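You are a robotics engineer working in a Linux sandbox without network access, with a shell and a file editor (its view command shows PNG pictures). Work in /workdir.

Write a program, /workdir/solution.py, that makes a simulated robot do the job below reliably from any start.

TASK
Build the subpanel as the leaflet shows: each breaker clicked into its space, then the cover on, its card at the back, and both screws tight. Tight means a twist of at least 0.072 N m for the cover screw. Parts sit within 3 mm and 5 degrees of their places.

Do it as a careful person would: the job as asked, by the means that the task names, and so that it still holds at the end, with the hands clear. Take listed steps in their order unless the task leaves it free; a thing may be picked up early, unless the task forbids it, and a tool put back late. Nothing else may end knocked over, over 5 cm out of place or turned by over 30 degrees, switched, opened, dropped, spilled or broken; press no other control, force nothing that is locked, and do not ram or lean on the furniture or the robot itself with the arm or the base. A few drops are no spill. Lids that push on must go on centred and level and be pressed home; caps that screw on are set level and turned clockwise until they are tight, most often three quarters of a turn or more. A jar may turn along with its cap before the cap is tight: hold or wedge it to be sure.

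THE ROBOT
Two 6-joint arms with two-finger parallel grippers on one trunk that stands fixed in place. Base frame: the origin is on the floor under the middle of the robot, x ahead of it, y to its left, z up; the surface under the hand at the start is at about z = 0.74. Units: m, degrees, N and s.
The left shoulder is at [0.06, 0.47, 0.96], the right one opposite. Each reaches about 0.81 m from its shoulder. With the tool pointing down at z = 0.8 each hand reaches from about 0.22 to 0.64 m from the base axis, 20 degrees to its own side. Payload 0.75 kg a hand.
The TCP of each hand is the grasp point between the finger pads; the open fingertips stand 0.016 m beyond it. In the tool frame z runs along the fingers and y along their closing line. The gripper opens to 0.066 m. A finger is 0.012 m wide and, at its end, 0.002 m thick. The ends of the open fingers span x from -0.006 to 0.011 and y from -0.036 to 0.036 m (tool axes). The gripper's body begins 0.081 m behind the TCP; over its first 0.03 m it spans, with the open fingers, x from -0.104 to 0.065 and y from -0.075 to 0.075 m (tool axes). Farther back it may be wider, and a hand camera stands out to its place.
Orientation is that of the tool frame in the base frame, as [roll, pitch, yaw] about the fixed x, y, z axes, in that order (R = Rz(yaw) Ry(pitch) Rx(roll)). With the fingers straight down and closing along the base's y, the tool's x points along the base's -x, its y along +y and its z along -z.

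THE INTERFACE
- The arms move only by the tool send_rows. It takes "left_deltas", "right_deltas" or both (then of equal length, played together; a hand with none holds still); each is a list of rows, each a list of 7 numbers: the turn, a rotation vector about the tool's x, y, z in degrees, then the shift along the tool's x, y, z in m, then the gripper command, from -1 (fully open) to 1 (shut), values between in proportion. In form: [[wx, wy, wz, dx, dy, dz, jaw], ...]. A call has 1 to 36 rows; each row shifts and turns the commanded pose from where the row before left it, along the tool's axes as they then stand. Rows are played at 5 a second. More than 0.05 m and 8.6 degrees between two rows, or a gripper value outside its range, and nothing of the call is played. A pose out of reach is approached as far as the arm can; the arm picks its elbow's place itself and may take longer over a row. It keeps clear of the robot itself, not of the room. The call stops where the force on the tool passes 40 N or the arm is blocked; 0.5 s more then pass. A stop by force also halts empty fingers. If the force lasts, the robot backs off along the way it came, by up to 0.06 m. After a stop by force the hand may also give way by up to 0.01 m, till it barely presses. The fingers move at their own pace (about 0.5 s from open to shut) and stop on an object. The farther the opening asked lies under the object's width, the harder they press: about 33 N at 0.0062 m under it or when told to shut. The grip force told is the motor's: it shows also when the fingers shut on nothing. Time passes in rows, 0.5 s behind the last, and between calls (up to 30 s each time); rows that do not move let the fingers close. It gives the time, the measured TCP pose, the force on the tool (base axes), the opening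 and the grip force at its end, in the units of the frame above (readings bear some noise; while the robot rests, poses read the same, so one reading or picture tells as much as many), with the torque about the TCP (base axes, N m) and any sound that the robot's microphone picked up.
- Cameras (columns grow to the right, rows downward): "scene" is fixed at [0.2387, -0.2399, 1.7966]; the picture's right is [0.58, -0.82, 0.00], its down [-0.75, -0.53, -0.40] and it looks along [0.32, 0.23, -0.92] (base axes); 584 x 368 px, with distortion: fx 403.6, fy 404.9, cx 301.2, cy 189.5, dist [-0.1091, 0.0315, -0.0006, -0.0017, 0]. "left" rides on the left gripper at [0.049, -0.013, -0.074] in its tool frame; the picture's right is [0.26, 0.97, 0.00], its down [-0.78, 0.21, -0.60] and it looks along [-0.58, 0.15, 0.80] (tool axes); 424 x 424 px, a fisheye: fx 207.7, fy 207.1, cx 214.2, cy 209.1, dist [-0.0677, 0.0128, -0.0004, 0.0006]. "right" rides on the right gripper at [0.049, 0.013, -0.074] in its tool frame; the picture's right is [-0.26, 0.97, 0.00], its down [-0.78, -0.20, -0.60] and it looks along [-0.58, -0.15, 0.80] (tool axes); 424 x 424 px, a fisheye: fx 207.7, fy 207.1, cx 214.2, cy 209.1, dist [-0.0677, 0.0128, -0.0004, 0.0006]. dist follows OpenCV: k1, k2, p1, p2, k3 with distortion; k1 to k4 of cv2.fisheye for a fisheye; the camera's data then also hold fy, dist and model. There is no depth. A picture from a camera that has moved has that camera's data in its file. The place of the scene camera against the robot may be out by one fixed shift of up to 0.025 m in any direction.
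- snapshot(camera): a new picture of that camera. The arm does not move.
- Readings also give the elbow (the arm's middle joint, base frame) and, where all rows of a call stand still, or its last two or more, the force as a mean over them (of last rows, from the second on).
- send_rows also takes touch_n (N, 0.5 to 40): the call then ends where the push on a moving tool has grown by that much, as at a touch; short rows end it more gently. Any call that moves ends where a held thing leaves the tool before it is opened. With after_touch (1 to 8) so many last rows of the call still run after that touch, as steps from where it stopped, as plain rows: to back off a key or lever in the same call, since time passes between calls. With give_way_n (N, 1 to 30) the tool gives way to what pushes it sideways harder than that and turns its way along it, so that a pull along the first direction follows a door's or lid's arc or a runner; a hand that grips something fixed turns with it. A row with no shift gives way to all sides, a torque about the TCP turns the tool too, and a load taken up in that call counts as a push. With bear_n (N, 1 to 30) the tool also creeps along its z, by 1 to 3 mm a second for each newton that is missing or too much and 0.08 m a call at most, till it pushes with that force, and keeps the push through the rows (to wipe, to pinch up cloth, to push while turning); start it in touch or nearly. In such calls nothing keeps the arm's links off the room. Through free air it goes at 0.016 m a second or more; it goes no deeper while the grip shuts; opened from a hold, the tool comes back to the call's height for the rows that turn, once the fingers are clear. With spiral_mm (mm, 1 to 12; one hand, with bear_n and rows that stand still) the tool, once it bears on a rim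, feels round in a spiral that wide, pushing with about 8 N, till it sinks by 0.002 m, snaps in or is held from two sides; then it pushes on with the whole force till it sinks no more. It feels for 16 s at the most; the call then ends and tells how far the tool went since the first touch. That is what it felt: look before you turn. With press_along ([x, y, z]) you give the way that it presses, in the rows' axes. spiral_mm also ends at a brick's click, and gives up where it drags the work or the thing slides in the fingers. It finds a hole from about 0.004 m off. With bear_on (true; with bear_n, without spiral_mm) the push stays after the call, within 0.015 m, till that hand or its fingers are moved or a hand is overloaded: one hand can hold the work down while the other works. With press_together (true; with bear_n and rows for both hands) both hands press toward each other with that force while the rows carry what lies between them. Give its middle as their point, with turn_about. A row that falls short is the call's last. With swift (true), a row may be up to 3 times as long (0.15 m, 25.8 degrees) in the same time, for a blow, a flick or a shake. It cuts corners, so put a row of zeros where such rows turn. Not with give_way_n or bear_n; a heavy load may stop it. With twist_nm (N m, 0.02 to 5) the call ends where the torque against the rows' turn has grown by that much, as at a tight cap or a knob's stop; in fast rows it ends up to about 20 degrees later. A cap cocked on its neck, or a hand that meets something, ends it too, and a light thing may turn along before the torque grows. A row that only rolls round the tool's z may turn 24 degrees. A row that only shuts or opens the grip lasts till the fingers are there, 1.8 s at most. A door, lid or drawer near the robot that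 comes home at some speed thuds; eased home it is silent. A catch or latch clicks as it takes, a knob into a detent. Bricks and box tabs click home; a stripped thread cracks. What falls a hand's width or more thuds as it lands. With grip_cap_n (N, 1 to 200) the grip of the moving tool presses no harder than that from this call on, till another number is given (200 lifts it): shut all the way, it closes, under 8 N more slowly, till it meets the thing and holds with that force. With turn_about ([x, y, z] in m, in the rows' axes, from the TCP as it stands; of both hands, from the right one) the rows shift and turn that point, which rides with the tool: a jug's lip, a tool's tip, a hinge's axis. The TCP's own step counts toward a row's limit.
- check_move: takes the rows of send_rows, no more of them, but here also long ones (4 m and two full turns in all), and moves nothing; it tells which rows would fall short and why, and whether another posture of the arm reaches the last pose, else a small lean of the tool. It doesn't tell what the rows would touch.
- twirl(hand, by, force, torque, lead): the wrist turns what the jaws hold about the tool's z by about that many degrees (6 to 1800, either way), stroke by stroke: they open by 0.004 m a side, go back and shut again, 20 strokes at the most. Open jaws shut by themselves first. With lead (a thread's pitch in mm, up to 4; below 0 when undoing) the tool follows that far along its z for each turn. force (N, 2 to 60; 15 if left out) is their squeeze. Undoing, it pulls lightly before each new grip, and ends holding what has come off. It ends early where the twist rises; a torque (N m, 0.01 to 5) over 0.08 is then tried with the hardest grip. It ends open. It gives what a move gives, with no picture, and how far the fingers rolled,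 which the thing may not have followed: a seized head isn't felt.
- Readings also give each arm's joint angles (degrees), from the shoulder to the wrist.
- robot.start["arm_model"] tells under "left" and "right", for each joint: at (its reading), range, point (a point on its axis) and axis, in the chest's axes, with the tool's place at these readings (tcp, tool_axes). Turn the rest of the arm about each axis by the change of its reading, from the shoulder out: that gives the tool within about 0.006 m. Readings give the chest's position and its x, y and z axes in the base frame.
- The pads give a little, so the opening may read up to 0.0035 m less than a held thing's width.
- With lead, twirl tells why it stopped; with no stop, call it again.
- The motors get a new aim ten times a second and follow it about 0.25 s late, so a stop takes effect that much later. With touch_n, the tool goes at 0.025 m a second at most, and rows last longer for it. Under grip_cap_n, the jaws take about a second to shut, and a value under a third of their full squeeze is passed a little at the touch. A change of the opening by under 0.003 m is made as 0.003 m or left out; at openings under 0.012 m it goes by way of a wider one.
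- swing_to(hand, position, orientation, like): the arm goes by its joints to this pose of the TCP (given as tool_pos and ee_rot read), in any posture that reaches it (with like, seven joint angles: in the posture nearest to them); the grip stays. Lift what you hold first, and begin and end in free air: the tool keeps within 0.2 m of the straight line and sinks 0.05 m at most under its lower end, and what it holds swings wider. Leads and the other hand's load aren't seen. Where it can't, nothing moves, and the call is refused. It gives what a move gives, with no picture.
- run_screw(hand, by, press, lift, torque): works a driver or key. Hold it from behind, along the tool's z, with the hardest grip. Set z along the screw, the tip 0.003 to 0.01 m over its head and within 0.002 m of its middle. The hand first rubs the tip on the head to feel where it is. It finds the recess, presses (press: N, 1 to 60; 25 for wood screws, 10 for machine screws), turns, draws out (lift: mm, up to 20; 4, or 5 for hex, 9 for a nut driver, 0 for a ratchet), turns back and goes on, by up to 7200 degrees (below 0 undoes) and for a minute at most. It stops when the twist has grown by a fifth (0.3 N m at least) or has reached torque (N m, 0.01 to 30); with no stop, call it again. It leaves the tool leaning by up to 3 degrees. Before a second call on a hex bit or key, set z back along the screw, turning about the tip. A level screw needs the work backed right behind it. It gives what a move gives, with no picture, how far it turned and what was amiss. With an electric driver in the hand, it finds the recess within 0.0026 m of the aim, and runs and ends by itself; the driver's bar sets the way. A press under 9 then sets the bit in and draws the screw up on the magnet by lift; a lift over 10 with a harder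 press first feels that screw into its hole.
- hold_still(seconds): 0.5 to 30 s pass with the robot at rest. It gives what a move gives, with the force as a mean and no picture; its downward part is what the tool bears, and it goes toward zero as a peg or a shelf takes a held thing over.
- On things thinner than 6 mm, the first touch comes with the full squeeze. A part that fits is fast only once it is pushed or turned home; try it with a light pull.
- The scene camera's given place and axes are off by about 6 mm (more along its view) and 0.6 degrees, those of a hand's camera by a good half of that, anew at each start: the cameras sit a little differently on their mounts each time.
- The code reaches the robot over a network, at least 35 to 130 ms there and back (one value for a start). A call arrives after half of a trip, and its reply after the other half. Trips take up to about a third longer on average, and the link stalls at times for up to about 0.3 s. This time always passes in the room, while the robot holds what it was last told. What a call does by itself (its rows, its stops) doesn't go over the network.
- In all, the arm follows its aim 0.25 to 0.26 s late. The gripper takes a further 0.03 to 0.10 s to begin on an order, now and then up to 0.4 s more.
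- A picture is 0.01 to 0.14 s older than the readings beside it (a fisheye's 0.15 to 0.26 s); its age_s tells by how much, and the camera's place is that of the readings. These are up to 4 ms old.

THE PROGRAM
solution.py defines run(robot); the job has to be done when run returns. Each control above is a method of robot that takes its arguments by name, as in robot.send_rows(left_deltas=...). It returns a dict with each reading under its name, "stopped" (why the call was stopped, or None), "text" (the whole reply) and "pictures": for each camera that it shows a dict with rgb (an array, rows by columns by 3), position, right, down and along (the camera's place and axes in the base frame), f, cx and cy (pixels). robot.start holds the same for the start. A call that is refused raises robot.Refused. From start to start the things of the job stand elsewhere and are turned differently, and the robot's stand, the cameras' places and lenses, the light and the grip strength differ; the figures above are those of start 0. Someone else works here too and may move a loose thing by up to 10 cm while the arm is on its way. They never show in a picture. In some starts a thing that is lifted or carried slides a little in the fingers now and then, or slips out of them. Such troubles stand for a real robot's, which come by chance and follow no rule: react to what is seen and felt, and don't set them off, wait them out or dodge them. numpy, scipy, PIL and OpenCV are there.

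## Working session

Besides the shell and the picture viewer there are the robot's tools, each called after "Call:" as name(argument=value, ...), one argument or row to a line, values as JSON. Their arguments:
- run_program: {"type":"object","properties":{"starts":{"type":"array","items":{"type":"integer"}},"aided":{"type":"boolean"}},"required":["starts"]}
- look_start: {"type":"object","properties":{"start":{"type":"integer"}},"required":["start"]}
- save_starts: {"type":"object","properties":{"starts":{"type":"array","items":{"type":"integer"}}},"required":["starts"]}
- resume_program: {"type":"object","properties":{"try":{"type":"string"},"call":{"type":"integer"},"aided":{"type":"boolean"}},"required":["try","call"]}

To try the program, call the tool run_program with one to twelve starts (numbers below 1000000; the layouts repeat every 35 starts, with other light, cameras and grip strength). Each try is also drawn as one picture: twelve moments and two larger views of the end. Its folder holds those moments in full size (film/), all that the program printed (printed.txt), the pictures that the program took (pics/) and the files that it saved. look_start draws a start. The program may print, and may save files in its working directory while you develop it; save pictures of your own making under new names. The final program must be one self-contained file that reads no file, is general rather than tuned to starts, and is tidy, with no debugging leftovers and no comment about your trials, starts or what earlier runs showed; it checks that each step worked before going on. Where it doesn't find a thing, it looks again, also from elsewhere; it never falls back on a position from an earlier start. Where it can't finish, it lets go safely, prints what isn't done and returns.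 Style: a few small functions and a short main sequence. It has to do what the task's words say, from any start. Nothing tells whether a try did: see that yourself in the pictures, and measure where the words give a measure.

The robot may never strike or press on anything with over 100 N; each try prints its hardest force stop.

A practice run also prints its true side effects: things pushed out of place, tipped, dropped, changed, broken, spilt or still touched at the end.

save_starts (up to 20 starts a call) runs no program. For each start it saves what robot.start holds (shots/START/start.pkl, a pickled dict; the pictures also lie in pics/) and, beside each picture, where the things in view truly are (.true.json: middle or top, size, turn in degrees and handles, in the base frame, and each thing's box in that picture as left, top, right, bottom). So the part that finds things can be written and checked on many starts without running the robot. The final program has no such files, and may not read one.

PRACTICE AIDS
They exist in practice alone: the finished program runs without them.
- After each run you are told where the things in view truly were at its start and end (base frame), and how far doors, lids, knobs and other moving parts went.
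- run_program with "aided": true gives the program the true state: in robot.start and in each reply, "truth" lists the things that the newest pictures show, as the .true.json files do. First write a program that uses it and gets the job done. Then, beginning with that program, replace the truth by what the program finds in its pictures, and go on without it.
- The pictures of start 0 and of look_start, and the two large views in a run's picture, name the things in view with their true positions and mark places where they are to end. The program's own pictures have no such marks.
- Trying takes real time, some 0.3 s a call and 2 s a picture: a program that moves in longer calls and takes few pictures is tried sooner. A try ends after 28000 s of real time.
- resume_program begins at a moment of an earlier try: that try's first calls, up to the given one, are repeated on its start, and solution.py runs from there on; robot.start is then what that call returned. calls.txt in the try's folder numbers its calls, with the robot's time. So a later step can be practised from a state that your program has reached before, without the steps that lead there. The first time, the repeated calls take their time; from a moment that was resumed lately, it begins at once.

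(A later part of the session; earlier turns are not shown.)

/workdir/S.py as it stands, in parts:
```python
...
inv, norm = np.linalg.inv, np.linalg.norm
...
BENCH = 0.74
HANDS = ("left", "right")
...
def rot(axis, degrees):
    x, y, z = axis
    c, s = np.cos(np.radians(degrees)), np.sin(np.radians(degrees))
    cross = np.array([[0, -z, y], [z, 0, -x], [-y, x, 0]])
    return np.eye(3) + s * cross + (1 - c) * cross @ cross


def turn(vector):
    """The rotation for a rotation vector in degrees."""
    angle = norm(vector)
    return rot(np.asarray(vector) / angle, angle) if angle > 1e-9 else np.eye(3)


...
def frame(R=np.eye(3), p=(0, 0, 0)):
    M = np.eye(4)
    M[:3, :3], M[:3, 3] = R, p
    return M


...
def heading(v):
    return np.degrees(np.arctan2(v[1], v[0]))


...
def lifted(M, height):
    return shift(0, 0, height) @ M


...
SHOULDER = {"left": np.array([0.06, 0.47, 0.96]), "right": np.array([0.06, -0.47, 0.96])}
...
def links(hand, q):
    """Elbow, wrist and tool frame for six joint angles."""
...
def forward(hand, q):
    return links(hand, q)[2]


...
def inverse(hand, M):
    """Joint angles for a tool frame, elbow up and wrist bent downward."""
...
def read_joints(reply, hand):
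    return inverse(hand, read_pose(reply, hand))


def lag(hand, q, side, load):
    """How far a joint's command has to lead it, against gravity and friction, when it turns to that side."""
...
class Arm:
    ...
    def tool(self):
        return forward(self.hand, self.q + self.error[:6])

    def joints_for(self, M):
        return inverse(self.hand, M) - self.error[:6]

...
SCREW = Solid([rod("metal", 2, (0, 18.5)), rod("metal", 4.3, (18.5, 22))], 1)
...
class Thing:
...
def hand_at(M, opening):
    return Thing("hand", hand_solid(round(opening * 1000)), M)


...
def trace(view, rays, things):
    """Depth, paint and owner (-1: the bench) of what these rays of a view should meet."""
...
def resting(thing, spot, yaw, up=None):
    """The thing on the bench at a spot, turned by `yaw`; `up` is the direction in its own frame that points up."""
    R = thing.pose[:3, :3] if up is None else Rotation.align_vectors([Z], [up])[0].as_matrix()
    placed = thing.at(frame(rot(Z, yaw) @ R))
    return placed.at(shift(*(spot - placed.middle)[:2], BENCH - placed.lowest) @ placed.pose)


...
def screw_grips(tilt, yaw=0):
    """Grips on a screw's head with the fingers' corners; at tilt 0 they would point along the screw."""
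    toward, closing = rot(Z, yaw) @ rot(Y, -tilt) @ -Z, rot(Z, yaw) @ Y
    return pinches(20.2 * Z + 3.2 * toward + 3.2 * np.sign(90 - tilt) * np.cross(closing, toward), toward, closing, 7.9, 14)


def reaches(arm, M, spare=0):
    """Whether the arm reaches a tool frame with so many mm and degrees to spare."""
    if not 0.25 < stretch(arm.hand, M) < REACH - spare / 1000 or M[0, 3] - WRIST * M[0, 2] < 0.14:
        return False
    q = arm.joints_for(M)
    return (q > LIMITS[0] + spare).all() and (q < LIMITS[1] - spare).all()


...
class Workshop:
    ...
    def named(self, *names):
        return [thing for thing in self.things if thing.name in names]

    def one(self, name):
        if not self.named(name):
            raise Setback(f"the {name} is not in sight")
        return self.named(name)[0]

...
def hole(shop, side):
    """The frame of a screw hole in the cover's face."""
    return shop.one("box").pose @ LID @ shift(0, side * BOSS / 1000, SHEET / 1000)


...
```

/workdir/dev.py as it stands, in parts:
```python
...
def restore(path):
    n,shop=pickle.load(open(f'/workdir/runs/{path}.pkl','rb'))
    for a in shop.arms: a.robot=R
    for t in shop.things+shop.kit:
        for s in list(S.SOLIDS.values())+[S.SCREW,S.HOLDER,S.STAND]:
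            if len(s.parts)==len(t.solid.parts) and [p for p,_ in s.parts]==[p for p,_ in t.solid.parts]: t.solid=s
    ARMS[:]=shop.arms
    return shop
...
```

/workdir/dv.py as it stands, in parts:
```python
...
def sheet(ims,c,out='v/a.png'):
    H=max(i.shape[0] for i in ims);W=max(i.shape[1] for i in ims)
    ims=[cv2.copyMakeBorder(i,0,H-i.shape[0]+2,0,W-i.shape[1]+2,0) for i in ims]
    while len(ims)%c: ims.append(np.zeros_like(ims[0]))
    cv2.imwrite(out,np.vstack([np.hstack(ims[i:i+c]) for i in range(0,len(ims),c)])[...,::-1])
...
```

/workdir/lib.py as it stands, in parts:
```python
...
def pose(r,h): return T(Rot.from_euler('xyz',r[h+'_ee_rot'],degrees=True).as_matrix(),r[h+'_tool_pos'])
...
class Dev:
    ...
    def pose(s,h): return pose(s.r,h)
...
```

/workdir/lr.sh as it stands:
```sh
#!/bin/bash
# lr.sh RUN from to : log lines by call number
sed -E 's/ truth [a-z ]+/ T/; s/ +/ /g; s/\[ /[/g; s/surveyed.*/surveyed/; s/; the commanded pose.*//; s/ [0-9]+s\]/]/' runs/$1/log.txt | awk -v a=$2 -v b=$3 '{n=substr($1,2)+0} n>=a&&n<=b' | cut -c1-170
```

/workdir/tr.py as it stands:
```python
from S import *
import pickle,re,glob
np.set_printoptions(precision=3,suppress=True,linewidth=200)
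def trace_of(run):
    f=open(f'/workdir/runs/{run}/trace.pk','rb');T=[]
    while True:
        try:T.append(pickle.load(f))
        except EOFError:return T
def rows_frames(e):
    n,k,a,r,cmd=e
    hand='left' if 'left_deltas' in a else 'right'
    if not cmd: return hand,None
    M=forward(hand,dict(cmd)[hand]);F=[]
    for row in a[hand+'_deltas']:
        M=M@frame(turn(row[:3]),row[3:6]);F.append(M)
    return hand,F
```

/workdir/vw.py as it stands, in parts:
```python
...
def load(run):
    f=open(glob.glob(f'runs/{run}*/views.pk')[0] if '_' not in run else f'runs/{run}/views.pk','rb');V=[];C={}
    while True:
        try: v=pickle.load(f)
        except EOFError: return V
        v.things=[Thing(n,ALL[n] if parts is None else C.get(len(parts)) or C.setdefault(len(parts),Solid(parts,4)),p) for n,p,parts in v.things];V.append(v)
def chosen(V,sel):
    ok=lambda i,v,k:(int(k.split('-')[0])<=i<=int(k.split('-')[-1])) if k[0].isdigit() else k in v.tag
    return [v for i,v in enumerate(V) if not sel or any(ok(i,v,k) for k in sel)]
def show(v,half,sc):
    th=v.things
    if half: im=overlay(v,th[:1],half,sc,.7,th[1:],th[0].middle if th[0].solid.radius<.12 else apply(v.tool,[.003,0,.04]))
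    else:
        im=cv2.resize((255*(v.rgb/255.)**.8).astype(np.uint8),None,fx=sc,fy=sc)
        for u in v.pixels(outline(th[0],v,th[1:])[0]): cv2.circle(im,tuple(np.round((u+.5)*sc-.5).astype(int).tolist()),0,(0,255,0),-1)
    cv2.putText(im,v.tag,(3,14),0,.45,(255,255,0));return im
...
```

```bash
cd /workdir && export OMP_NUM_THREADS=1 && rm -f v/a.png && cat > t_v.py <<'E'
from vw import *
ims=[]
for a in sys.argv[3:]:
    r,*n=a.split(':');ims+=[show(v,0,float(sys.argv[2])) for v in chosen(load(r),n)]
sheet(ims,int(sys.argv[1]))
E
python3 t_v.py 3 1.1 034_start0:112:113:115 034_start3:92:93:109; ./lr.sh 034_start3 660 682; python3 - <<'E'
from tr import *
for run,lo,hi in(('034_start3',829,834),('034_start3',679,683),('034_start3',935,938)):
  for n,k,a,r,c in trace_of(run):
    if lo<=n<=hi and k!='snapshot': print(n,k,len(a.get('right_deltas',a.get('left_deltas',[]))),r['right_tool_pos'],r['right_contact_force'],r['right_joint angles'])
E
```

```text
[661] confirm blue 0.1323 [0.9 -0.3 -0.1 0.3 -0.1 -0.2] v89 T[2.2 -3.5 1.6] tilt 0
[664] confirm blue 0.3244 [0.7 -1. 0.8 0. -0. 0.3] v90 T[1.5 -2.4 0.8] tilt 0
[669] taken blue 0.0434 [-2. 1.8 0.7 0.7 0.7 -0. ]
[671] held blue 0.739 [-0.1 -0.5 1.8 0.3 0.3 -0. ] v91 T[0.9 -0.6 -0.7] tilt 1
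[677] confirm blue 0.3315 [-0.1 -1.5 1.3 0.3 -0. 0.5] v92 T[1.1 -1.3 0.2] tilt 0
[681] confirm blue 0.4607 [0.1 -1.3 -0.4 0. -0.3 -0.5] v93 T[1.1 0. 0.6] tilt 0
[682] blocked [-4.7828 -2.7378 -7.1231 -0.5869 0.5577 0.193 ] [0.9 1.8 0.8]
829 send_rows 2 [0.3196, -0.1555, 0.8635] [-0.3, 0.0, -3.5] [50.0, 18.8, 0.0, 103.8, 1.2, 56.8, -32.0]
830 send_rows 36 [0.3531, 0.1517, 0.8653] [1.6, 0.8, 2.0] [65.6, 54.7, 0.0, 45.9, -4.2, 44.9, -166.7]
831 send_rows 4 [0.3527, 0.1512, 0.8428] [-0.9, -3.1, 2.2] [65.7, 56.3, 0.0, 47.2, -4.6, 42.4, -166.3]
833 send_rows 4 [0.3542, 0.1481, 0.8255] [-5.9, -9.6, 1.4] [65.4, 57.8, 0.0, 47.0, -4.6, 42.1, -166.4]
834 send_rows 4 [0.3506, 0.1514, 0.8445] [5.6, 12.2, -2.3] [65.8, 56.0, 0.0, 47.3, -4.5, 42.6, -165.8]
679 send_rows 19 [0.3127, -0.5143, 1.0195] [1.2, -0.8, -0.6] [-11.0, -18.6, 0.0, 117.1, 1.4, 81.8, 4.1]
680 send_rows 27 [0.2903, 0.101, 0.8523] [0.6, 2.6, 2.8] [63.4, 50.3, 0.0, 52.8, 16.4, 62.2, 136.9]
682 send_rows 4 [0.2918, 0.1026, 0.8484] [0.9, 1.8, 0.8] [63.6, 50.3, 0.0, 53.4, 15.8, 60.6, 137.9]
683 send_rows 3 [0.2953, 0.1031, 0.86] [-2.2, -2.5, -4.1] [63.2, 50.3, 0.0, 51.2, 15.9, 63.0, 137.1]
935 send_rows 36 [0.3629, 0.1449, 0.877] [-5.1, -10.8, -0.3] [64.6, 53.5, 0.0, 46.0, -4.1, 46.0, -163.4]
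936 send_rows 6 [0.3568, 0.1488, 0.84] [-2.7, -7.8, 1.2] [65.2, 56.1, 0.0, 48.1, -4.3, 41.2, -167.0]
938 send_rows 4 [0.3593, 0.1538, 0.8371] [-4.7, -10.1, 1.5] [65.2, 57.6, 0.0, 46.1, -4.4, 41.2, -167.0]
```

View /workdir/v/a.png

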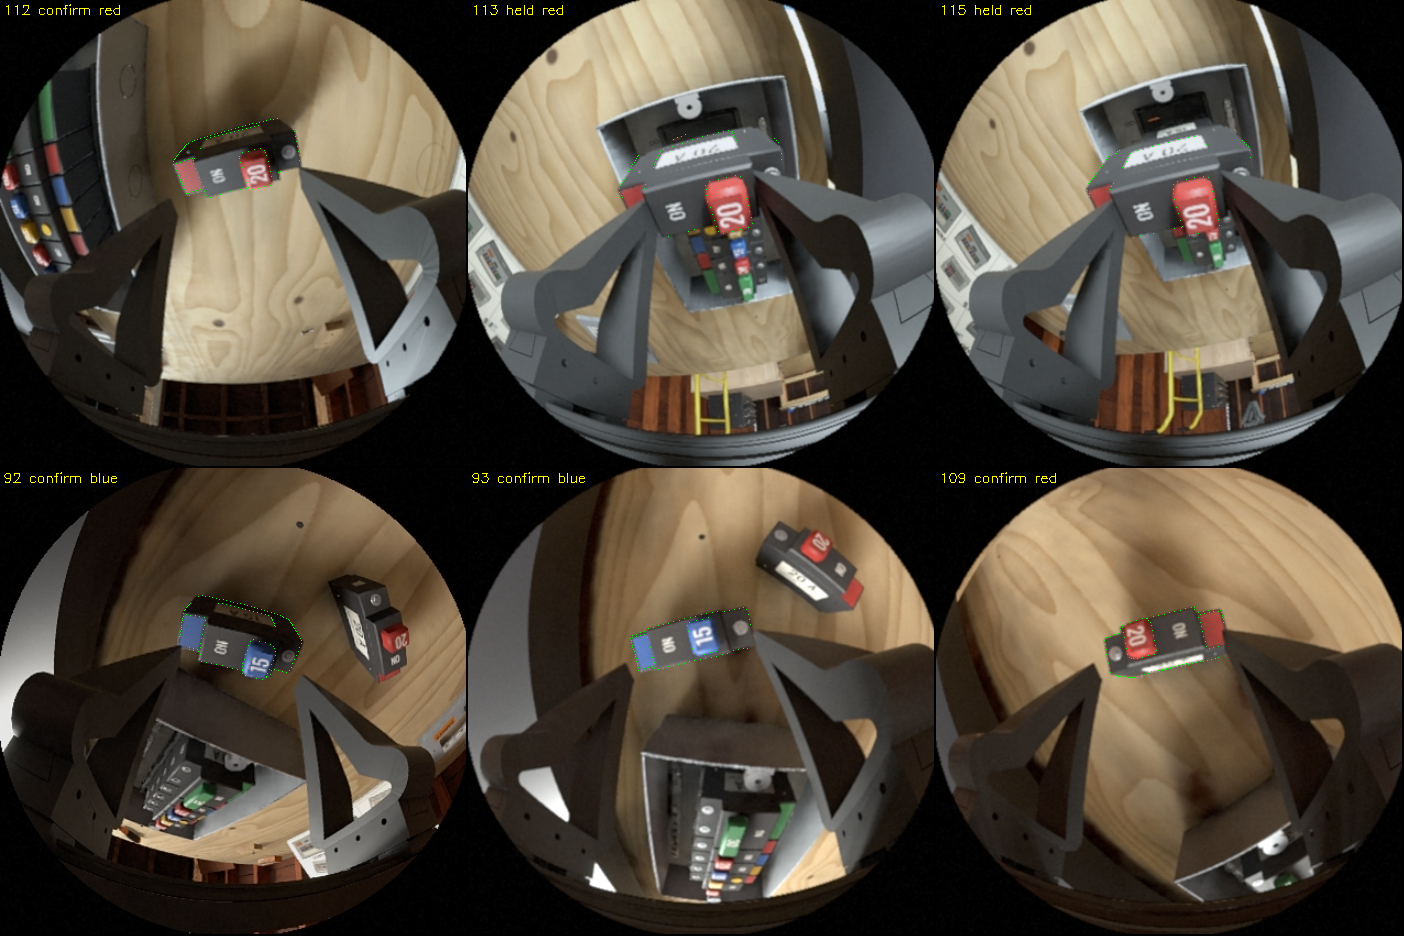

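```bash
cd /workdir && export OMP_NUM_THREADS=1 && cat tr.py && cat > t_lag2.py <<'E'
from tr import *
from S import *
import pickle,glob
rows=[]
for run in sorted(glob.glob('runs/034_start*')):
    T=list(trace_of(run.split('/')[1]));last={}
    for (n,k,a,r,c),nx in zip(T,T[1:]):
        if k!='send_rows' or not c or r['stopped']: continue
        h='left' if 'left_deltas' in a else 'right';c0=dict(c)[h];c1=dict(nx[4])[h];q=read_joints(r,h)
        D=np.array(a[h+'_deltas']);M=forward(h,c0);cs=[c0]
        for d in D: M=M@frame(turn(d[:3]),d[3:6]);cs.append(inverse(h,M))
        cs=np.array(cs);q0=last.get(h,q);last[h]=q
        if np.abs(D[-2:,:6]).max()>1e-6: continue
        # last direction and run of each joint command
        side=np.zeros(6);runl=np.zeros(6)
        for j in range(6):
            dd=np.diff(cs[:,j]);dd=dd[abs(dd)>1e-3]
            if len(dd):
                side[j]=np.sign(dd[-1]);k_=len(dd)-1
                while k_>=0 and np.sign(dd[k_])==side[j]: runl[j]+=abs(dd[k_]);k_-=1
        held=r[h+'_grip_force']>10 and r[h+'_width']>.004;w=r[h+'_width']
        rows.append(dict(run=run[-2:],n=n,h=h,q=q,q0=q0,c=cs[-1],side=side,runl=runl,held=held,w=w,nrows=len(D),z=forward(h,q)[2,3]))
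pickle.dump(rows,open('v/lag.pkl','wb'));print(len(rows))
E
python3 t_lag2.py
```

```text
from S import *
import pickle,re,glob
np.set_printoptions(precision=3,suppress=True,linewidth=200)
def trace_of(run):
    f=open(f'/workdir/runs/{run}/trace.pk','rb');T=[]
    while True:
        try:T.append(pickle.load(f))
        except EOFError:return T
def rows_frames(e):
    n,k,a,r,cmd=e
    hand='left' if 'left_deltas' in a else 'right'
    if not cmd: return hand,None
    M=forward(hand,dict(cmd)[hand]);F=[]
    for row in a[hand+'_deltas']:
        M=M@frame(turn(row[:3]),row[3:6]);F.append(M)
    return hand,F
6133
```

```bash
cd /workdir && export OMP_NUM_THREADS=1 && cat > t_lag3.py <<'E'
from S import *
import pickle
np.set_printoptions(precision=2,suppress=True,linewidth=200)
R=pickle.load(open('v/lag.pkl','rb'))
def feats(r):
    h,q=r['h'],r['q'];elbow,wrist,tool=links(h,q);out=rot(Z,q[0])[:,0]
    m=np.array([0.3*SHOULDER[h]+0.7*elbow,0.45*elbow+0.55*wrist,wrist+0.075*tool[:3,2]])@out
    return 7.5*(m-SHOULDER[h]@out).sum(),7.5*np.sum(m[1:]-elbow@out)
G=[r for r in R if not r['held']]
for j in (1,2,0,3,4,5):
  print('joint',j)
  for run in sorted({r['run'] for r in G})[:4] if j in(1,2) else [None]:
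    for h in HANDS:
      S_=[r for r in G if run in(None,r['run']) and r['h']==h and r['runl'][j]>2.6 and abs(r['q'][j]-r['q0'][j])>.3]
      y=np.array([r['c'][j]-r['q'][j] for r in S_]);s=np.array([r['side'][j] for r in S_]);t=np.array([feats(r)[int(j==2)] for r in S_])
      A=np.c_[np.ones_like(t),t,s,s*t];w=np.ones(len(y))
      for _ in range(5): x=np.linalg.lstsq(A*w[:,None],y*w,rcond=None)[0];e=y-A@x;w=1/np.sqrt(1+(e/.3)**2)
      e0=y-np.array([lag(h,r['q'],r['side'],0)[j] for r in S_])
      print(run,h,len(y),x,'res',np.percentile(abs(e),[50,90,98]),'model',np.percentile(e0,[2,10,50,90,98]))
import matplotlib
E
python3 t_lag3.py 2>&1 | grep -v -i "traceback\|File\|import\|Module"; python3 - <<'E'
from S import *
import pickle
np.set_printoptions(precision=2,suppress=True,linewidth=200)
R=pickle.load(open('/workdir/v/lag.pkl','rb'))
for r in R:
    if r['run']=='t3' and r['h']=='right' and (676<=r['n']<=683 or 826<=r['n']<=834 or 933<=r['n']<=939):
        print(r['n'],r['q'][1].round(2),'side',r['side'][:3],'run',r['runl'][:3],'c-q',(r['c']-r['q'])[:5],'res',(r['c']-r['q']-lag('right',r['q'],r['side'],0))[:5])
E
```

```text
joint 1
10 left 47 [ 0.13 -0.23  0.86  0.03] res [0.13 0.31 0.39] model [-0.67 -0.59 -0.21 -0.06  0.09]
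10 right 101 [ 0.22 -0.18  0.18  0.15] res [0.26 0.5  0.71] model [-0.4  -0.17  0.23  0.7   0.84]
12 left 35 [-1.38 -0.01 -0.15  0.14] res [0.2  0.46 0.68] model [-1.   -0.6  -0.08  0.27  0.49]
12 right 78 [-0.38 -0.07 -0.03  0.15] res [0.22 0.6  0.82] model [-0.36 -0.04  0.45  0.97  1.25]
16 left 67 [ 0.48 -0.26  0.33  0.12] res [0.16 0.56 0.87] model [-0.85 -0.48 -0.06  0.46  0.71]
16 right 111 [-0.82 -0.15 -0.09  0.15] res [0.21 0.58 0.78] model [-1.39 -1.19 -0.65 -0.1   0.12]
t0 left 105 [-1.24  0.01  0.08  0.13] res [0.2  0.49 0.87] model [-0.64 -0.46  0.06  0.58  0.97]
t0 right 183 [-0.3  -0.15  0.38  0.09] res [0.16 0.44 0.79] model [-0.54 -0.33 -0.07  0.32  0.79]
joint 2
10 left 38 [-1.61  0.5   1.17 -0.25] res [0.21 0.61 0.77] model [-0.09 -0.07  0.43  1.1   1.65]
10 right 77 [-0.69 -0.01  1.34 -0.35] res [0.36 0.98 1.26] model [-1.6  -1.16 -0.43  0.31  0.98]
12 left 32 [ 4.31 -1.29 -2.35  0.76] res [0.24 0.91 1.21] model [-0.86 -0.33  0.17  0.96  1.17]
12 right 69 [ 1.2  -0.79  0.78 -0.11] res [0.45 1.12 1.56] model [-2.28 -1.95 -0.82 -0.14  0.35]
16 left 60 [-1.    0.2   0.86 -0.2 ] res [0.31 0.98 1.33] model [-0.89 -0.6  -0.09  1.01  1.64]
16 right 98 [ 0.93 -0.33  0.51 -0.04] res [0.27 1.02 1.25] model [-0.94 -0.58  0.27  0.85  1.41]
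t0 left 99 [ 0.96 -0.59 -2.26  0.78] res [0.5  1.31 1.98] model [-2.44 -2.04 -0.66 -0.06  0.09]
t0 right 174 [ 0.76 -0.35  0.44 -0.  ] res [0.24 0.71 1.44] model [-1.47 -0.61 -0.03  0.43  0.67]
joint 0
None left 633 [-0.11  0.01  0.23 -0.01] res [0.15 0.41 0.8 ] model [-0.84 -0.37 -0.03  0.28  0.48]
None right 900 [-0.13  0.01  0.22 -0.01] res [0.14 0.41 1.44] model [-0.6  -0.38 -0.06  0.27  1.31]
joint 3
None left 570 [-0.14  0.02  0.35 -0.02] res [0.18 0.56 1.07] model [-0.75 -0.31  0.01  0.47  0.88]
None right 710 [-0.03  0.01  0.26 -0.01] res [0.17 0.57 0.81] model [-0.68 -0.42  0.01  0.43  0.78]
joint 4
None left 583 [ 0.25 -0.02  0.07  0.02] res [0.27 0.8  1.45] model [-0.77 -0.42  0.12  0.72  1.51]
None right 1059 [ 0.26 -0.02  0.18  0.  ] res [0.26 0.66 0.93] model [-0.65 -0.34  0.14  0.68  1.04]
joint 5
None left 602 [-0.05 -0.    0.17  0.  ] res [0.24 0.77 1.28] model [-1.1  -0.62 -0.06  0.49  1.21]
None right 800 [-0.16  0.01  0.13  0.  ] res [0.24 0.64 1.05] model [-1.16 -0.61 -0.08  0.36  0.68]
678 -18.65 side [0. 0. 0.] run [0. 0. 0.] c-q [-0.26 -0.26 -0.76  0.14 -0.05] res [-0.26  0.21 -0.35  0.14 -0.05]
680 50.31 side [1. 1. 1.] run [74.79 68.06  3.16] c-q [ 0.08 -1.16  1.66  0.26 -1.  ] res [-0.12 -0.84  1.6   0.   -0.72]
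682 50.35 side [1. 0. 1.] run [0.35 0.   1.05] c-q [ 0.28 -1.2   1.52 -0.03 -0.96] res [ 0.08  0.42  1.47  0.23 -0.68]
683 50.42 side [-1. -1. -1.] run [0.77 1.99 2.96] c-q [-0.09 -3.27  0.98  0.59 -0.91] res [ 0.11 -0.34  1.88  0.33 -1.19]
826 22.61 side [0. 0. 0.] run [0. 0. 0.] c-q [-0.12 -1.65  0.03 -0.08  0.04] res [-0.12 -0.54  0.36 -0.08  0.04]
827 18.82 side [ 0. -1. -1.] run [0.   4.75 2.37] c-q [-0.18 -2.6  -0.45 -0.02  0.5 ] res [-0.18 -0.46  0.39 -0.02  0.22]
829 18.78 side [0. 0. 0.] run [0. 0. 0.] c-q [-0.14 -2.56 -0.35 -0.08  0.46] res [-0.14 -1.47 -0.   -0.08  0.46]
831 56.32 side [0. 1. 1.] run [0.   1.36 1.29] c-q [ 0.08 -1.2   1.12  0.09 -0.83] res [ 0.08 -0.84  1.09  0.35 -0.55]
833 57.85 side [-1.  1.  0.] run [0.51 1.19 0.  ] c-q [-0.21 -1.54  1.17  0.46 -1.37] res [-0.01 -1.18  1.61  0.2  -1.09]
834 56.01 side [ 1. -1. -1.] run [0.51 3.71 0.62] c-q [-0.07 -3.41  0.25  0.26 -0.09] res [-0.27 -0.37  1.17  0.52 -0.37]
933 3.31 side [0. 0. 0.] run [0. 0. 0.] c-q [-0.83 -0.37  0.36 -0.22 -0.47] res [-0.83  0.26  0.59 -0.22 -0.47]
936 56.1 side [1. 1. 1.] run [0.66 2.93 3.03] c-q [ 0.04 -1.11  0.72  0.08 -0.53] res [-0.16 -0.75  0.68  0.34 -0.25]
938 57.62 side [ 1.  1. -1.] run [0.15 1.34 2.06] c-q [ 0.08 -1.28  0.84 -0.31 -0.98] res [-0.12 -0.92  1.76 -0.05 -0.7 ]
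939 56.68 side [ 0. -1.  1.] run [0.   3.74 1.75] c-q [ 0.08 -4.09  1.65 -0.36 -0.67] res [ 0.08 -1.04  1.61 -0.36 -0.95]
```

```bash
cd /workdir && export OMP_NUM_THREADS=1 && cat > t_lag4.py <<'E'
from S import *
import pickle
np.set_printoptions(precision=2,suppress=True,linewidth=200)
R=pickle.load(open('v/lag.pkl','rb'))
for r in R:
    load=0 if not r['held'] else 4.8 if .0105<r['w']<.0125 else 0 if r['w']<.009 else 1
    r['e']=r['c']-r['q']-lag(r['h'],r['q'],r['side'],load);r['mv']=r['q']-r['q0'];r['d']=norm(r['mv'][:5])
    r['ok']=(r['mv']*r['side']>.3)|((r['runl']>3)&(r['d']>10))
    r['free']=not r['held'] or r['z']>.85
def ev(g_long,g_short,gf,decay=0):
    st={};out=[[] for _ in range(6)];outl=[[] for _ in range(6)]
    for r in R:
        b,f=st.setdefault((r['run'],r['h']),[np.zeros(6),np.zeros(6)])
        if not r['free']: continue
        long=r['d']>10
        if long: b*=1-decay
        err=r['e']-b-f*r['side']
        for j in np.flatnonzero(r['ok']): (outl if long else out)[j].append(err[j])
        b+=r['ok']*err*(g_long if long else g_short)
        f+=r['ok']*err*r['side']*gf*(not long)
    return np.array([np.sqrt(np.mean(np.square(o))) for o in out]),np.array([np.sqrt(np.mean(np.square(o))) for o in outl])
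for a in((0,0,0),(.25,.25,0),(.5,.5,0),(.8,.5,0),(1,.5,0),(1,.3,0),(1,.8,0),(.9,.5,.05),(.9,.5,.15),(.9,.5,.1,.5)): print(a,*ev(*a))
E
python3 t_lag4.py
```

```text
(0, 0, 0) [0.44 0.41 0.58 0.51 0.43 0.64] [0.39 0.51 0.64 0.35 0.48 0.45]
(0.25, 0.25, 0) [0.36 0.24 0.39 0.44 0.32 0.47] [0.32 0.32 0.5  0.31 0.37 0.38]
(0.5, 0.5, 0) [0.34 0.23 0.38 0.45 0.32 0.46] [0.3  0.33 0.53 0.32 0.39 0.4 ]
(0.8, 0.5, 0) [0.35 0.23 0.4  0.46 0.32 0.48] [0.3  0.36 0.57 0.34 0.42 0.42]
(1, 0.5, 0) [0.36 0.24 0.42 0.47 0.33 0.49] [0.31 0.39 0.61 0.36 0.45 0.45]
(1, 0.3, 0) [0.41 0.25 0.43 0.48 0.34 0.5 ] [0.32 0.39 0.61 0.36 0.45 0.45]
(1, 0.8, 0) [0.32 0.25 0.43 0.49 0.34 0.51] [0.3  0.39 0.62 0.36 0.46 0.45]
(0.9, 0.5, 0.05) [0.36 0.24 0.4  0.43 0.32 0.47] [0.29 0.37 0.58 0.37 0.44 0.43]
(0.9, 0.5, 0.15) [0.37 0.25 0.42 0.44 0.33 0.48] [0.3  0.38 0.58 0.41 0.45 0.46]
(0.9, 0.5, 0.1, 0.5) [0.36 0.24 0.4  0.43 0.32 0.47] [0.3  0.38 0.54 0.34 0.41 0.4 ]
```

```bash
cd /workdir && export OMP_NUM_THREADS=1 && cat > t_slip.py <<'E'
from tr import *
import sys
for run in sorted(sum([glob.glob(f'runs/{p}_start*/trace.pk') for p in sys.argv[1:]],[])):
    run=run.split('/')[1];T=[e for e in trace_of(run) if e[1]!='snapshot'];carries=0;took={}
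    for i,(n,k,a,r,c) in enumerate(T):
        for h in HANDS:
            if h+'_deltas' in a:
                held=r[h+'_grip_force']>10 and r[h+'_width']>.005
                if held and h not in took: took[h]=(np.array(r[h+'_tool_pos']),r['t'],r[h+'_width']);carries+=1
                if 'left the tool' in (r['stopped'] or ''):
                    p=np.array(r[h+'_tool_pos']);t=took.get(h,(p*0,0,0));print(run,n,h,'w',t[2],'from',t[0],'moved',p-t[0],'dt',round(r['t']-t[1],1),'carry',carries,'thud' if 'thud' in r['text'] else '')
                if not held: took.pop(h,0)
    print('   ',run,'carries',carries) if len(sys.argv)<3 else 0
E
python3 t_slip.py 030 031 032 033 034
```

```text
Traceback (most recent call last):
  File "/workdir/t_slip.py", line 8, in <module>
    held=r[h+'_grip_force']>10 and r[h+'_width']>.005
         ~^^^^^^^^^^^^^^^^^
KeyError: 'right_grip_force'
```

```bash
cd /workdir && export OMP_NUM_THREADS=1 && sed -i "s/if h+'_deltas' in a:/if h+'_deltas' in a and h+'_grip_force' in r:/" t_slip.py && python3 t_slip.py 030 031 032 033 034
```

```text
033_start29 308 right w 0.0434 from [ 0.576 -0.218  0.819] moved [-0.273  0.218  0.029] dt 18.1 carry 7 
034_start0 110 right w 0.0324 from [ 0.487 -0.049  0.761] moved [0.002 0.001 0.083] dt 2.2 carry 1 
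034_start0 253 right w 0.0594 from [ 0.66  -0.334  0.786] moved [0.002 0.    0.09 ] dt 2.2 carry 3 
034_start0 454 right w 0.0432 from [ 0.517 -0.283  0.819] moved [-0.057  0.085  0.12 ] dt 3.4 carry 9 thud
034_start0 947 right w 0.0432 from [ 0.484 -0.091  0.816] moved [-0.    -0.003  0.104] dt 87.2 carry 22 thud
034_start1 429 left w 0.0435 from [0.334 0.259 0.753] moved [0.004 0.003 0.085] dt 2.2 carry 13 
034_start1 539 left w 0.0435 from [0.336 0.265 0.752] moved [0.001 0.003 0.091] dt 2.3 carry 14 
034_start3 338 right w 0 from [ 0. -0.  0.] moved [ 0.586 -0.275  0.879] dt 765.9 carry 7 
034_start3 1162 left w 0.0118 from [0.432 0.294 0.775] moved [-0.152 -0.377  0.087] dt 73.5 carry 24 
034_start7 125 right w 0.0433 from [ 0.375 -0.283  0.757] moved [0.002 0.001 0.108] dt 2.4 carry 2 
034_start7 593 right w 0.0433 from [ 0.49  -0.075  0.82 ] moved [-0.004 -0.004  0.117] dt 2.3 carry 19 thud
034_start7 927 left w 0.0117 from [0.429 0.297 0.768] moved [0.002 0.    0.067] dt 15.1 carry 26 thud
```

```bash
cd /workdir && ./lr.sh 034_start0 912 950; echo; ./lr.sh 034_start7 915 930; echo; ./lr.sh 034_start0 1150 1157; ./lr.sh 034_start0 1270 1279
```

```text
[916] down 0.014 red [2.8 3.9 -2.7] [1.1 -0.9 2.9 -0.1 -0.4 0.3]
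[917] press 0 [-4.3 -5.2 -0.8] [1.9 0.3 16.2 0. -0.1 -0.2]
[918] press 4 [1.1 1. 1.6] [1.1 -0.9 12.7 -0.3 0.1 0.1]
[919] press 2.0 [-0.3 1.3 7.6] [0. -0.1 11.1 0.1 0.1 -0.4]
[920] press 6.0 [-3. 0.7 13.9] [-0.2 -0.2 11. 0. -0.1 -0.1]
[921] press 10.0 [-3.8 -0.2 11.8] [-0.8 -0.3 10.4 0.1 0.1 -0.1]
[922] press 14.0 [-3.4 0.6 16.8] [-0.9 -0.3 10.2 0.1 0.1 0. ]
[923] press 18.0 [-4.2 2.3 20.3] [-1.3 -0.5 9.6 0.1 0.1 0.1]
[926] held red 0.6996 [-1.2 -0.4 -3.9 0.7 0.4 0.2] v119 T[-1.3 -3.1 -1.4] tilt 1
[926] confirm box 0.5752 [-0.2 0.3 0.2 -0.1 0. 0. ] v120 T[-1.8 -3.2 -10.6] tilt 0
[927] down 0.07 red [-4.5 -4.5 -1.8] [0.6 -0.3 1.2 0.1 -0.1 -0. ]
[930] down 0.018 red [0.6 0.8 1.2] [0.8 -0.2 -1. -0.1 -0.1 -0.2]
[931] held red 0.7708 [-0.3 -0. 0.7 0.1 0.2 -0.1] v121 T[-1.5 -3.3 -2.3] tilt 0
[931] confirm box 0.5469 [0.1 -0.2 -0.2 0.1 -0.1 -0. ] v122 T[-1.8 -2.9 -10.4] tilt 0
[936] down 0.014 red [2.7 3.5 -3.7] [0.6 -0.2 0.5 -0. -0.2 0.2]
[937] press 0 [-0.5 -1. 2. ] [2.2 0.1 13.5 0.3 -0.3 -0.1]
[938] press 4 [2. 2.4 10.2] [2.1 -0.2 12.7 0.2 -0.3 -0.1]
[939] press 8 [0.4 1. 9.8] [1.8 -0.2 12.4 0.2 -0.3 -0. ]
[940] press 12 [0.2 0.1 12.3] [0.8 -0.3 11.4 0.1 -0. -0. ]
[941] press 16 [0.2 1.7 13.8] [0.6 -0.4 11.2 0.1 -0. -0. ]
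[942] press 20 [-0.1 -0.5 22.4] [0.1 -0.4 10.5 -0. 0. -0. ]
[944] SETBACK the red breaker does not click in
[947] !! send_rows stopped in row 24 (right hand): the held thing left the tool

[915] confirm cover 0.47 [-0.6 -3.1 -0.7 0. -0.2 -0.2] v128 T[6.5 3.4 1.5] tilt 0
[920] taken cover 0.0117 [0.3 -0.4 0.3 0.2 0.1 -0.1]
[922] held cover 0.7439 [0.1 0.5 1.7 -0.9 0.9 -1.9] v129 T[5.1 2.7 0.1] tilt 1
[922] confirm box 0.4528 [3.3 -5.4 -2.2 -0.9 0.5 -0.5] v130 T[2.9 5. -8. ] tilt 0
[924] held cover 0.75 [0.6 -1.3 -1.2 0.9 -1. 1.7] v131 T[5.2 4.6 0.9] tilt 0
[924] confirm box 0.3506 [0.3 1.7 0.2 0.7 -0.1 0.8] v132 T[2.8 3.9 -8.1] tilt 0
[926] held cover 0.8214 [0.2 0.4 0.1 -0.1 0.3 0.1] v133 T[5.4 3.7 0.6] tilt 1
[926] confirm box 0.07 [0. 0. 0. 0. 0. 0.] v134 T[2.8 3.9 -8.1] tilt 0
[926] SETBACK the box is not where it was
[927] !! send_rows stopped in row 21 (left hand): the held thing left the tool

[1150] inspect screw 0.8169 v132 T[-5.1 -6.4 -0.5] tilt 82
[1150] inspect screw 0.8169 v133 T[-5.1 -6.4 -0.5] tilt 82
[1150] inspect screw 0.8169 v134 T[-5.1 -6.4 -0.5] tilt 82
[1150] surveyed
[1154] confirm red 0.6887 [0.2 0.8 0.5 0.1 0.1 -0.1] v135 T[-0.2 -7.1 -0.8] tilt 90
[1156] blocked [-1.8608 3.732 -4.1603 0.828 1.0446 -0.1153] [1.7 -0.9 2.3]
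[1157] SETBACK something is in the left hand's way
[1272] confirm red 0.7069 [3. -0.2 -0.1 -0. 0.1 0.6] v144 T[0.4 -5.7 -0.5] tilt 90
[1276] confirm red 0.5732 [-0.7 -0. 0.4 0.1 0. 0.1] v145 T[1.2 -5.7 -0.9] tilt 90
[1278] blocked [-4.4339 5.9126 -3.3093 1.3544 0.7286 0.9538] [-3.2 1.8 3.3]
[1279] SETBACK something is in the left hand's way
[1279] Traceback (most recent call last):
```

```bash
cd /workdir && python3 - <<'E'
import re,glob
for s in (0,1,3,5,7,10,12,16):
    out=[];cur=''
    for l in open(f'runs/034_start{s}/log.txt'):
        m=re.search(r'press ([\d.]+) \[(.*?)\] \[(.*?)\]',l)
        if m:
            f=[float(x) for x in m[2].split()];g=[float(x) for x in m[3].split()]
            cur+=f' {float(m[1]):.0f}:{g[2]:.0f}'+(f'({g[0]:.1f},{g[1]:.1f})' if 9<g[2]<13 and float(m[1])>=8 else '')
        elif cur and '!!' not in l: out.append(cur);cur=''
    print(s,*out,sep='\n  ') if s in(0,3,7) else print(s,[max(int(x.split(':')[0]) for x in o.split()) for o in out])
E
```

```text
0
   0:11 4:11 8:5 4:2 2:1 6:2 10:1 14:1 18:1 22:1 26:0
   0:9 4:4 2:2 6:2 10:2 14:2
   0:12 4:8 2:5 1:3 5:2 9:1
   0:12 4:11 8:5 4:2 8:2 12:2 16:2
   0:11 4:11 8:10(-0.6,0.3) 12:3 6:2 10:1
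   0:12 4:10 8:10(-0.5,-0.2) 12:2 6:2 10:1
   0:16 4:13 2:11 6:11 10:10(-0.8,-0.3) 14:10(-0.9,-0.3) 18:10(-1.3,-0.5)
   0:14 4:13 8:12(1.8,-0.2) 12:11(0.8,-0.3) 16:11(0.6,-0.4) 20:10(0.1,-0.4)
1 [16, 25, 20, 8, 12, 10, 19]
3
   0:13 4:8 2:3 1:2 5:1 9:1 13:0
   0:14 4:11 8:5 4:3 8:2 12:3 16:2
   0:11 4:7 2:4 6:2 10:1
   0:12 4:7 2:3 1:3 5:2 9:2 13:2 17:2
   0:13 4:8 2:4 1:3 5:2 9:2 13:2 17:2
   0:12 4:7 2:3 1:2 5:2 9:2 13:2 17:2 21:1
   0:12 4:9 2:6 1:3 5:2
5 [20, 24, 6, 24, 28, 21, 12]
7
   0:11 0:10 4:8 8:2 4:2 8:2 12:2 16:2 20:1
   0:15 4:11 2:9 6:4 3:3 7:3 11:2 15:2
   0:12 4:9 2:7 6:3 3:1 7:1 11:0 15:0 19:-0
   0:11 4:7 2:4 6:3 10:2 14:2 18:1
   0:11 0:8 4:3 2:1 6:1 10:0
   0:11 4:8 2:5 6:1 3:1 7:1 11:1 15:1 19:1 23:1 27:-0
   0:11 0:10 4:5 2:3 6:1
10 [20, 17, 13, 12, 18, 16, 8, 9]
12 [18, 28, 23, 12, 16, 28, 18, 22, 22]
16 [22, 13, 15, 17, 24, 25, 21]
```

```bash
cd /workdir && export OMP_NUM_THREADS=1 && cat > t_f.py <<'E'
import dev
from dev import *
shop=restore('034_start10/cp_in-1');arm=shop.right
box=shop.one('box')
for tilt,flip in((48,1),(42,1),(36,1),(58,0),(65,0)):
  grip=screw_grips(tilt)[flip]
  for side in(-1,1):
    o=''
    for yaw in range(0,360,10):
        M=hole(shop,side)@frame(rot(Z,yaw))@grip.frame
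        r=reaches(arm,lifted(M,.03),10) and reaches(arm,lifted(M,-.01),10);r3=reaches(arm,lifted(M,.03),3) and reaches(arm,lifted(M,-.01),3)
        room=hand_at(lifted(M,-.005),.022).room(shop.named('box','stand','leaflet'),.01)
        if r3: o+=f" {heading(M[:3,2]):.0f}{'' if r else '?'}:{room*1e3:.0f}/{arm.joints_for(M)[3]:.0f},{arm.joints_for(M)[5]:.0f}"
    print(tilt,flip,side,o)
  s=resting(Thing('screw',SCREW,frame(rot(Y,82))),np.array([.5,-.4,0]),0);print('  lowest',round((hand_at(s.pose@grip.frame,grip.opening).lowest-BENCH)*1e3,1))
E
python3 t_f.py
```

```text
48 1 -1  -4:-33/-82,-43 6:-33/-94,-40 86:6/84,36 96:6/71,38 106:6/61,39 116:6/53,40 126:6/46,39 136:6/40,37 146:6/35,35 156:6/30,32 166:6/25,29 176:4/21,25 -174:4/16,21 -164:3/11,15 -154:4/6,10 -144?:3/1,3 -134?:-0/-5,-3 -124?:-4/-10,-9 -114:-3/-15,-15 -104:-3/-21,-21 -94:-11/-25,-26 -84:-11/-30,-31 -74:-14/-35,-35 -64:-6/-40,-38 -54:-2/-45,-40 -44:-11/-50,-42 -34:-26/-56,-44 -24:-32/-63,-45 -14:-33/-71,-44
48 1 1  -4:-23/-58,-75 6:-24/-63,-76 16:-23/-69,-77 26:-17/-77,-77 36:-7/-86,-77 86:-11/78,72 96:-3/69,73 106:-3/61,72 116:-4/55,71 126:-0/50,70 136:3/46,69 146?:4/43,68 -24?:-18/-51,-73 -14:-23/-54,-74
  lowest 0.6
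42 1 -1  -4:-20/-74,-53 6:-20/-85,-52 86:7/74,48 96:7/64,48 106:7/55,47 116:7/48,46 126:7/42,44 136:7/37,41 146:7/32,38 156:6/27,34 166:7/23,30 176:5/19,26 -174:4/14,21 -164:4/10,15 -154:4/5,10 -144:3/0,3 -134:0/-5,-3 -124:-3/-10,-9 -114:-1/-14,-15 -104:-1/-19,-21 -94:-1/-24,-26 -84:-1/-28,-31 -74:-1/-32,-36 -64:-1/-37,-40 -54:-2/-41,-43 -44:-10/-46,-46 -34:-16/-52,-49 -24:-20/-58,-51 -14:-21/-65,-52
42 1 1  -4:-20/-51,-80 6:-16/-55,-84 16:-16/-58,-88 26:-14/-62,-93 36:-5/-64,-99 86:-1/56,95 96:-1/54,88 106:-2/50,83 116:-3/47,79 126:0/43,76 136:3/40,73 146?:4/37,70 -24?:-14/-46,-75 -14:-16/-48,-77
  lowest 0.5
36 1 -1  -4:-10/-64,-65 6:-10/-72,-68 16:-10/-80,-70 76:7/70,65 86:7/62,62 96:7/55,59 106:7/48,56 116:7/43,53 126:7/38,49 136:7/33,45 146:6/29,41 156:7/24,37 166:7/20,32 176:7/16,27 -174:5/12,21 -164:4/8,16 -155:4/4,10 -145:3/-0,3 -135:0/-5,-3 -125:-1/-9,-9 -115:0/-13,-15 -105:-0/-18,-21 -94:2/-22,-27 -84:3/-26,-33 -74:4/-30,-38 -64:2/-34,-42 -54:-0/-38,-47 -44:-2/-42,-51 -34:-6/-47,-55 -24:-10/-52,-58 -14:-10/-58,-62
36 1 1  -4:-6/-44,-86 6:-5/-46,-92 16:-5/-48,-99 26:-3/-48,-107 36:-2/-45,-118 46?:-0/-37,-135 76?:3/27,132 86:2/36,114 96:1/39,103 106:-0/39,94 116:-1/38,88 126:0/36,82 136:3/34,77 146?:4/32,73 -24?:-3/-40,-77 -14:-3/-42,-82
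  lowest 0.6
58 0 -1  86?:6/93,-158 96:6/80,-153 106:6/69,-150 116:6/60,-148 126:6/52,-147 136:6/45,-147 146:6/40,-148 156:6/35,-150 166:5/29,-152 176:2/24,-155 -174?:2/19,-159 -164?:1/14,-164 -104?:-9/-23,158 -94?:-13/-29,154 -84:-13/-34,150 -74:-14/-39,147 -64:-13/-44,144 -54:-9/-49,143 -44:-5/-55,142 -34:-8/-62,142 -24:-15/-69,143 -14:-18/-79,145
58 0 1  -4:1/-69,113 6:1/-76,115 16:-4/-85,118 26:-5/-97,123 36:-5/-113,131 76?:-12/129,-150 86:-13/106,-136 96:-9/90,-128 106:-5/77,-123 116:-4/68,-120 126:-1/61,-118 136?:-0/55,-117 -14?:-0/-64,111
  lowest 0.7
65 0 -1  96?:6/83,-160 106:6/72,-156 116:6/63,-153 126:5/55,-151 136:5/49,-150 146:6/43,-150 156:6/37,-151 166:5/32,-152 176?:1/27,-155 -94?:-19/-31,153 -84?:-18/-37,150 -74:-16/-42,147 -64:-17/-47,146 -54:-10/-52,145 -44:-14/-58,145 -34:-16/-65,146 -24:-15/-73,148
65 0 1  -4:-5/-76,118 6:-5/-84,122 16:-5/-94,127 26:-9/-108,134 36?:-9/-125,143 86:-18/118,-149 96:-13/101,-140 106:-12/87,-133 116:-9/76,-128 126:-8/68,-124 136?:-9/62,-120 -14?:-6/-70,115
  lowest 0.9
```

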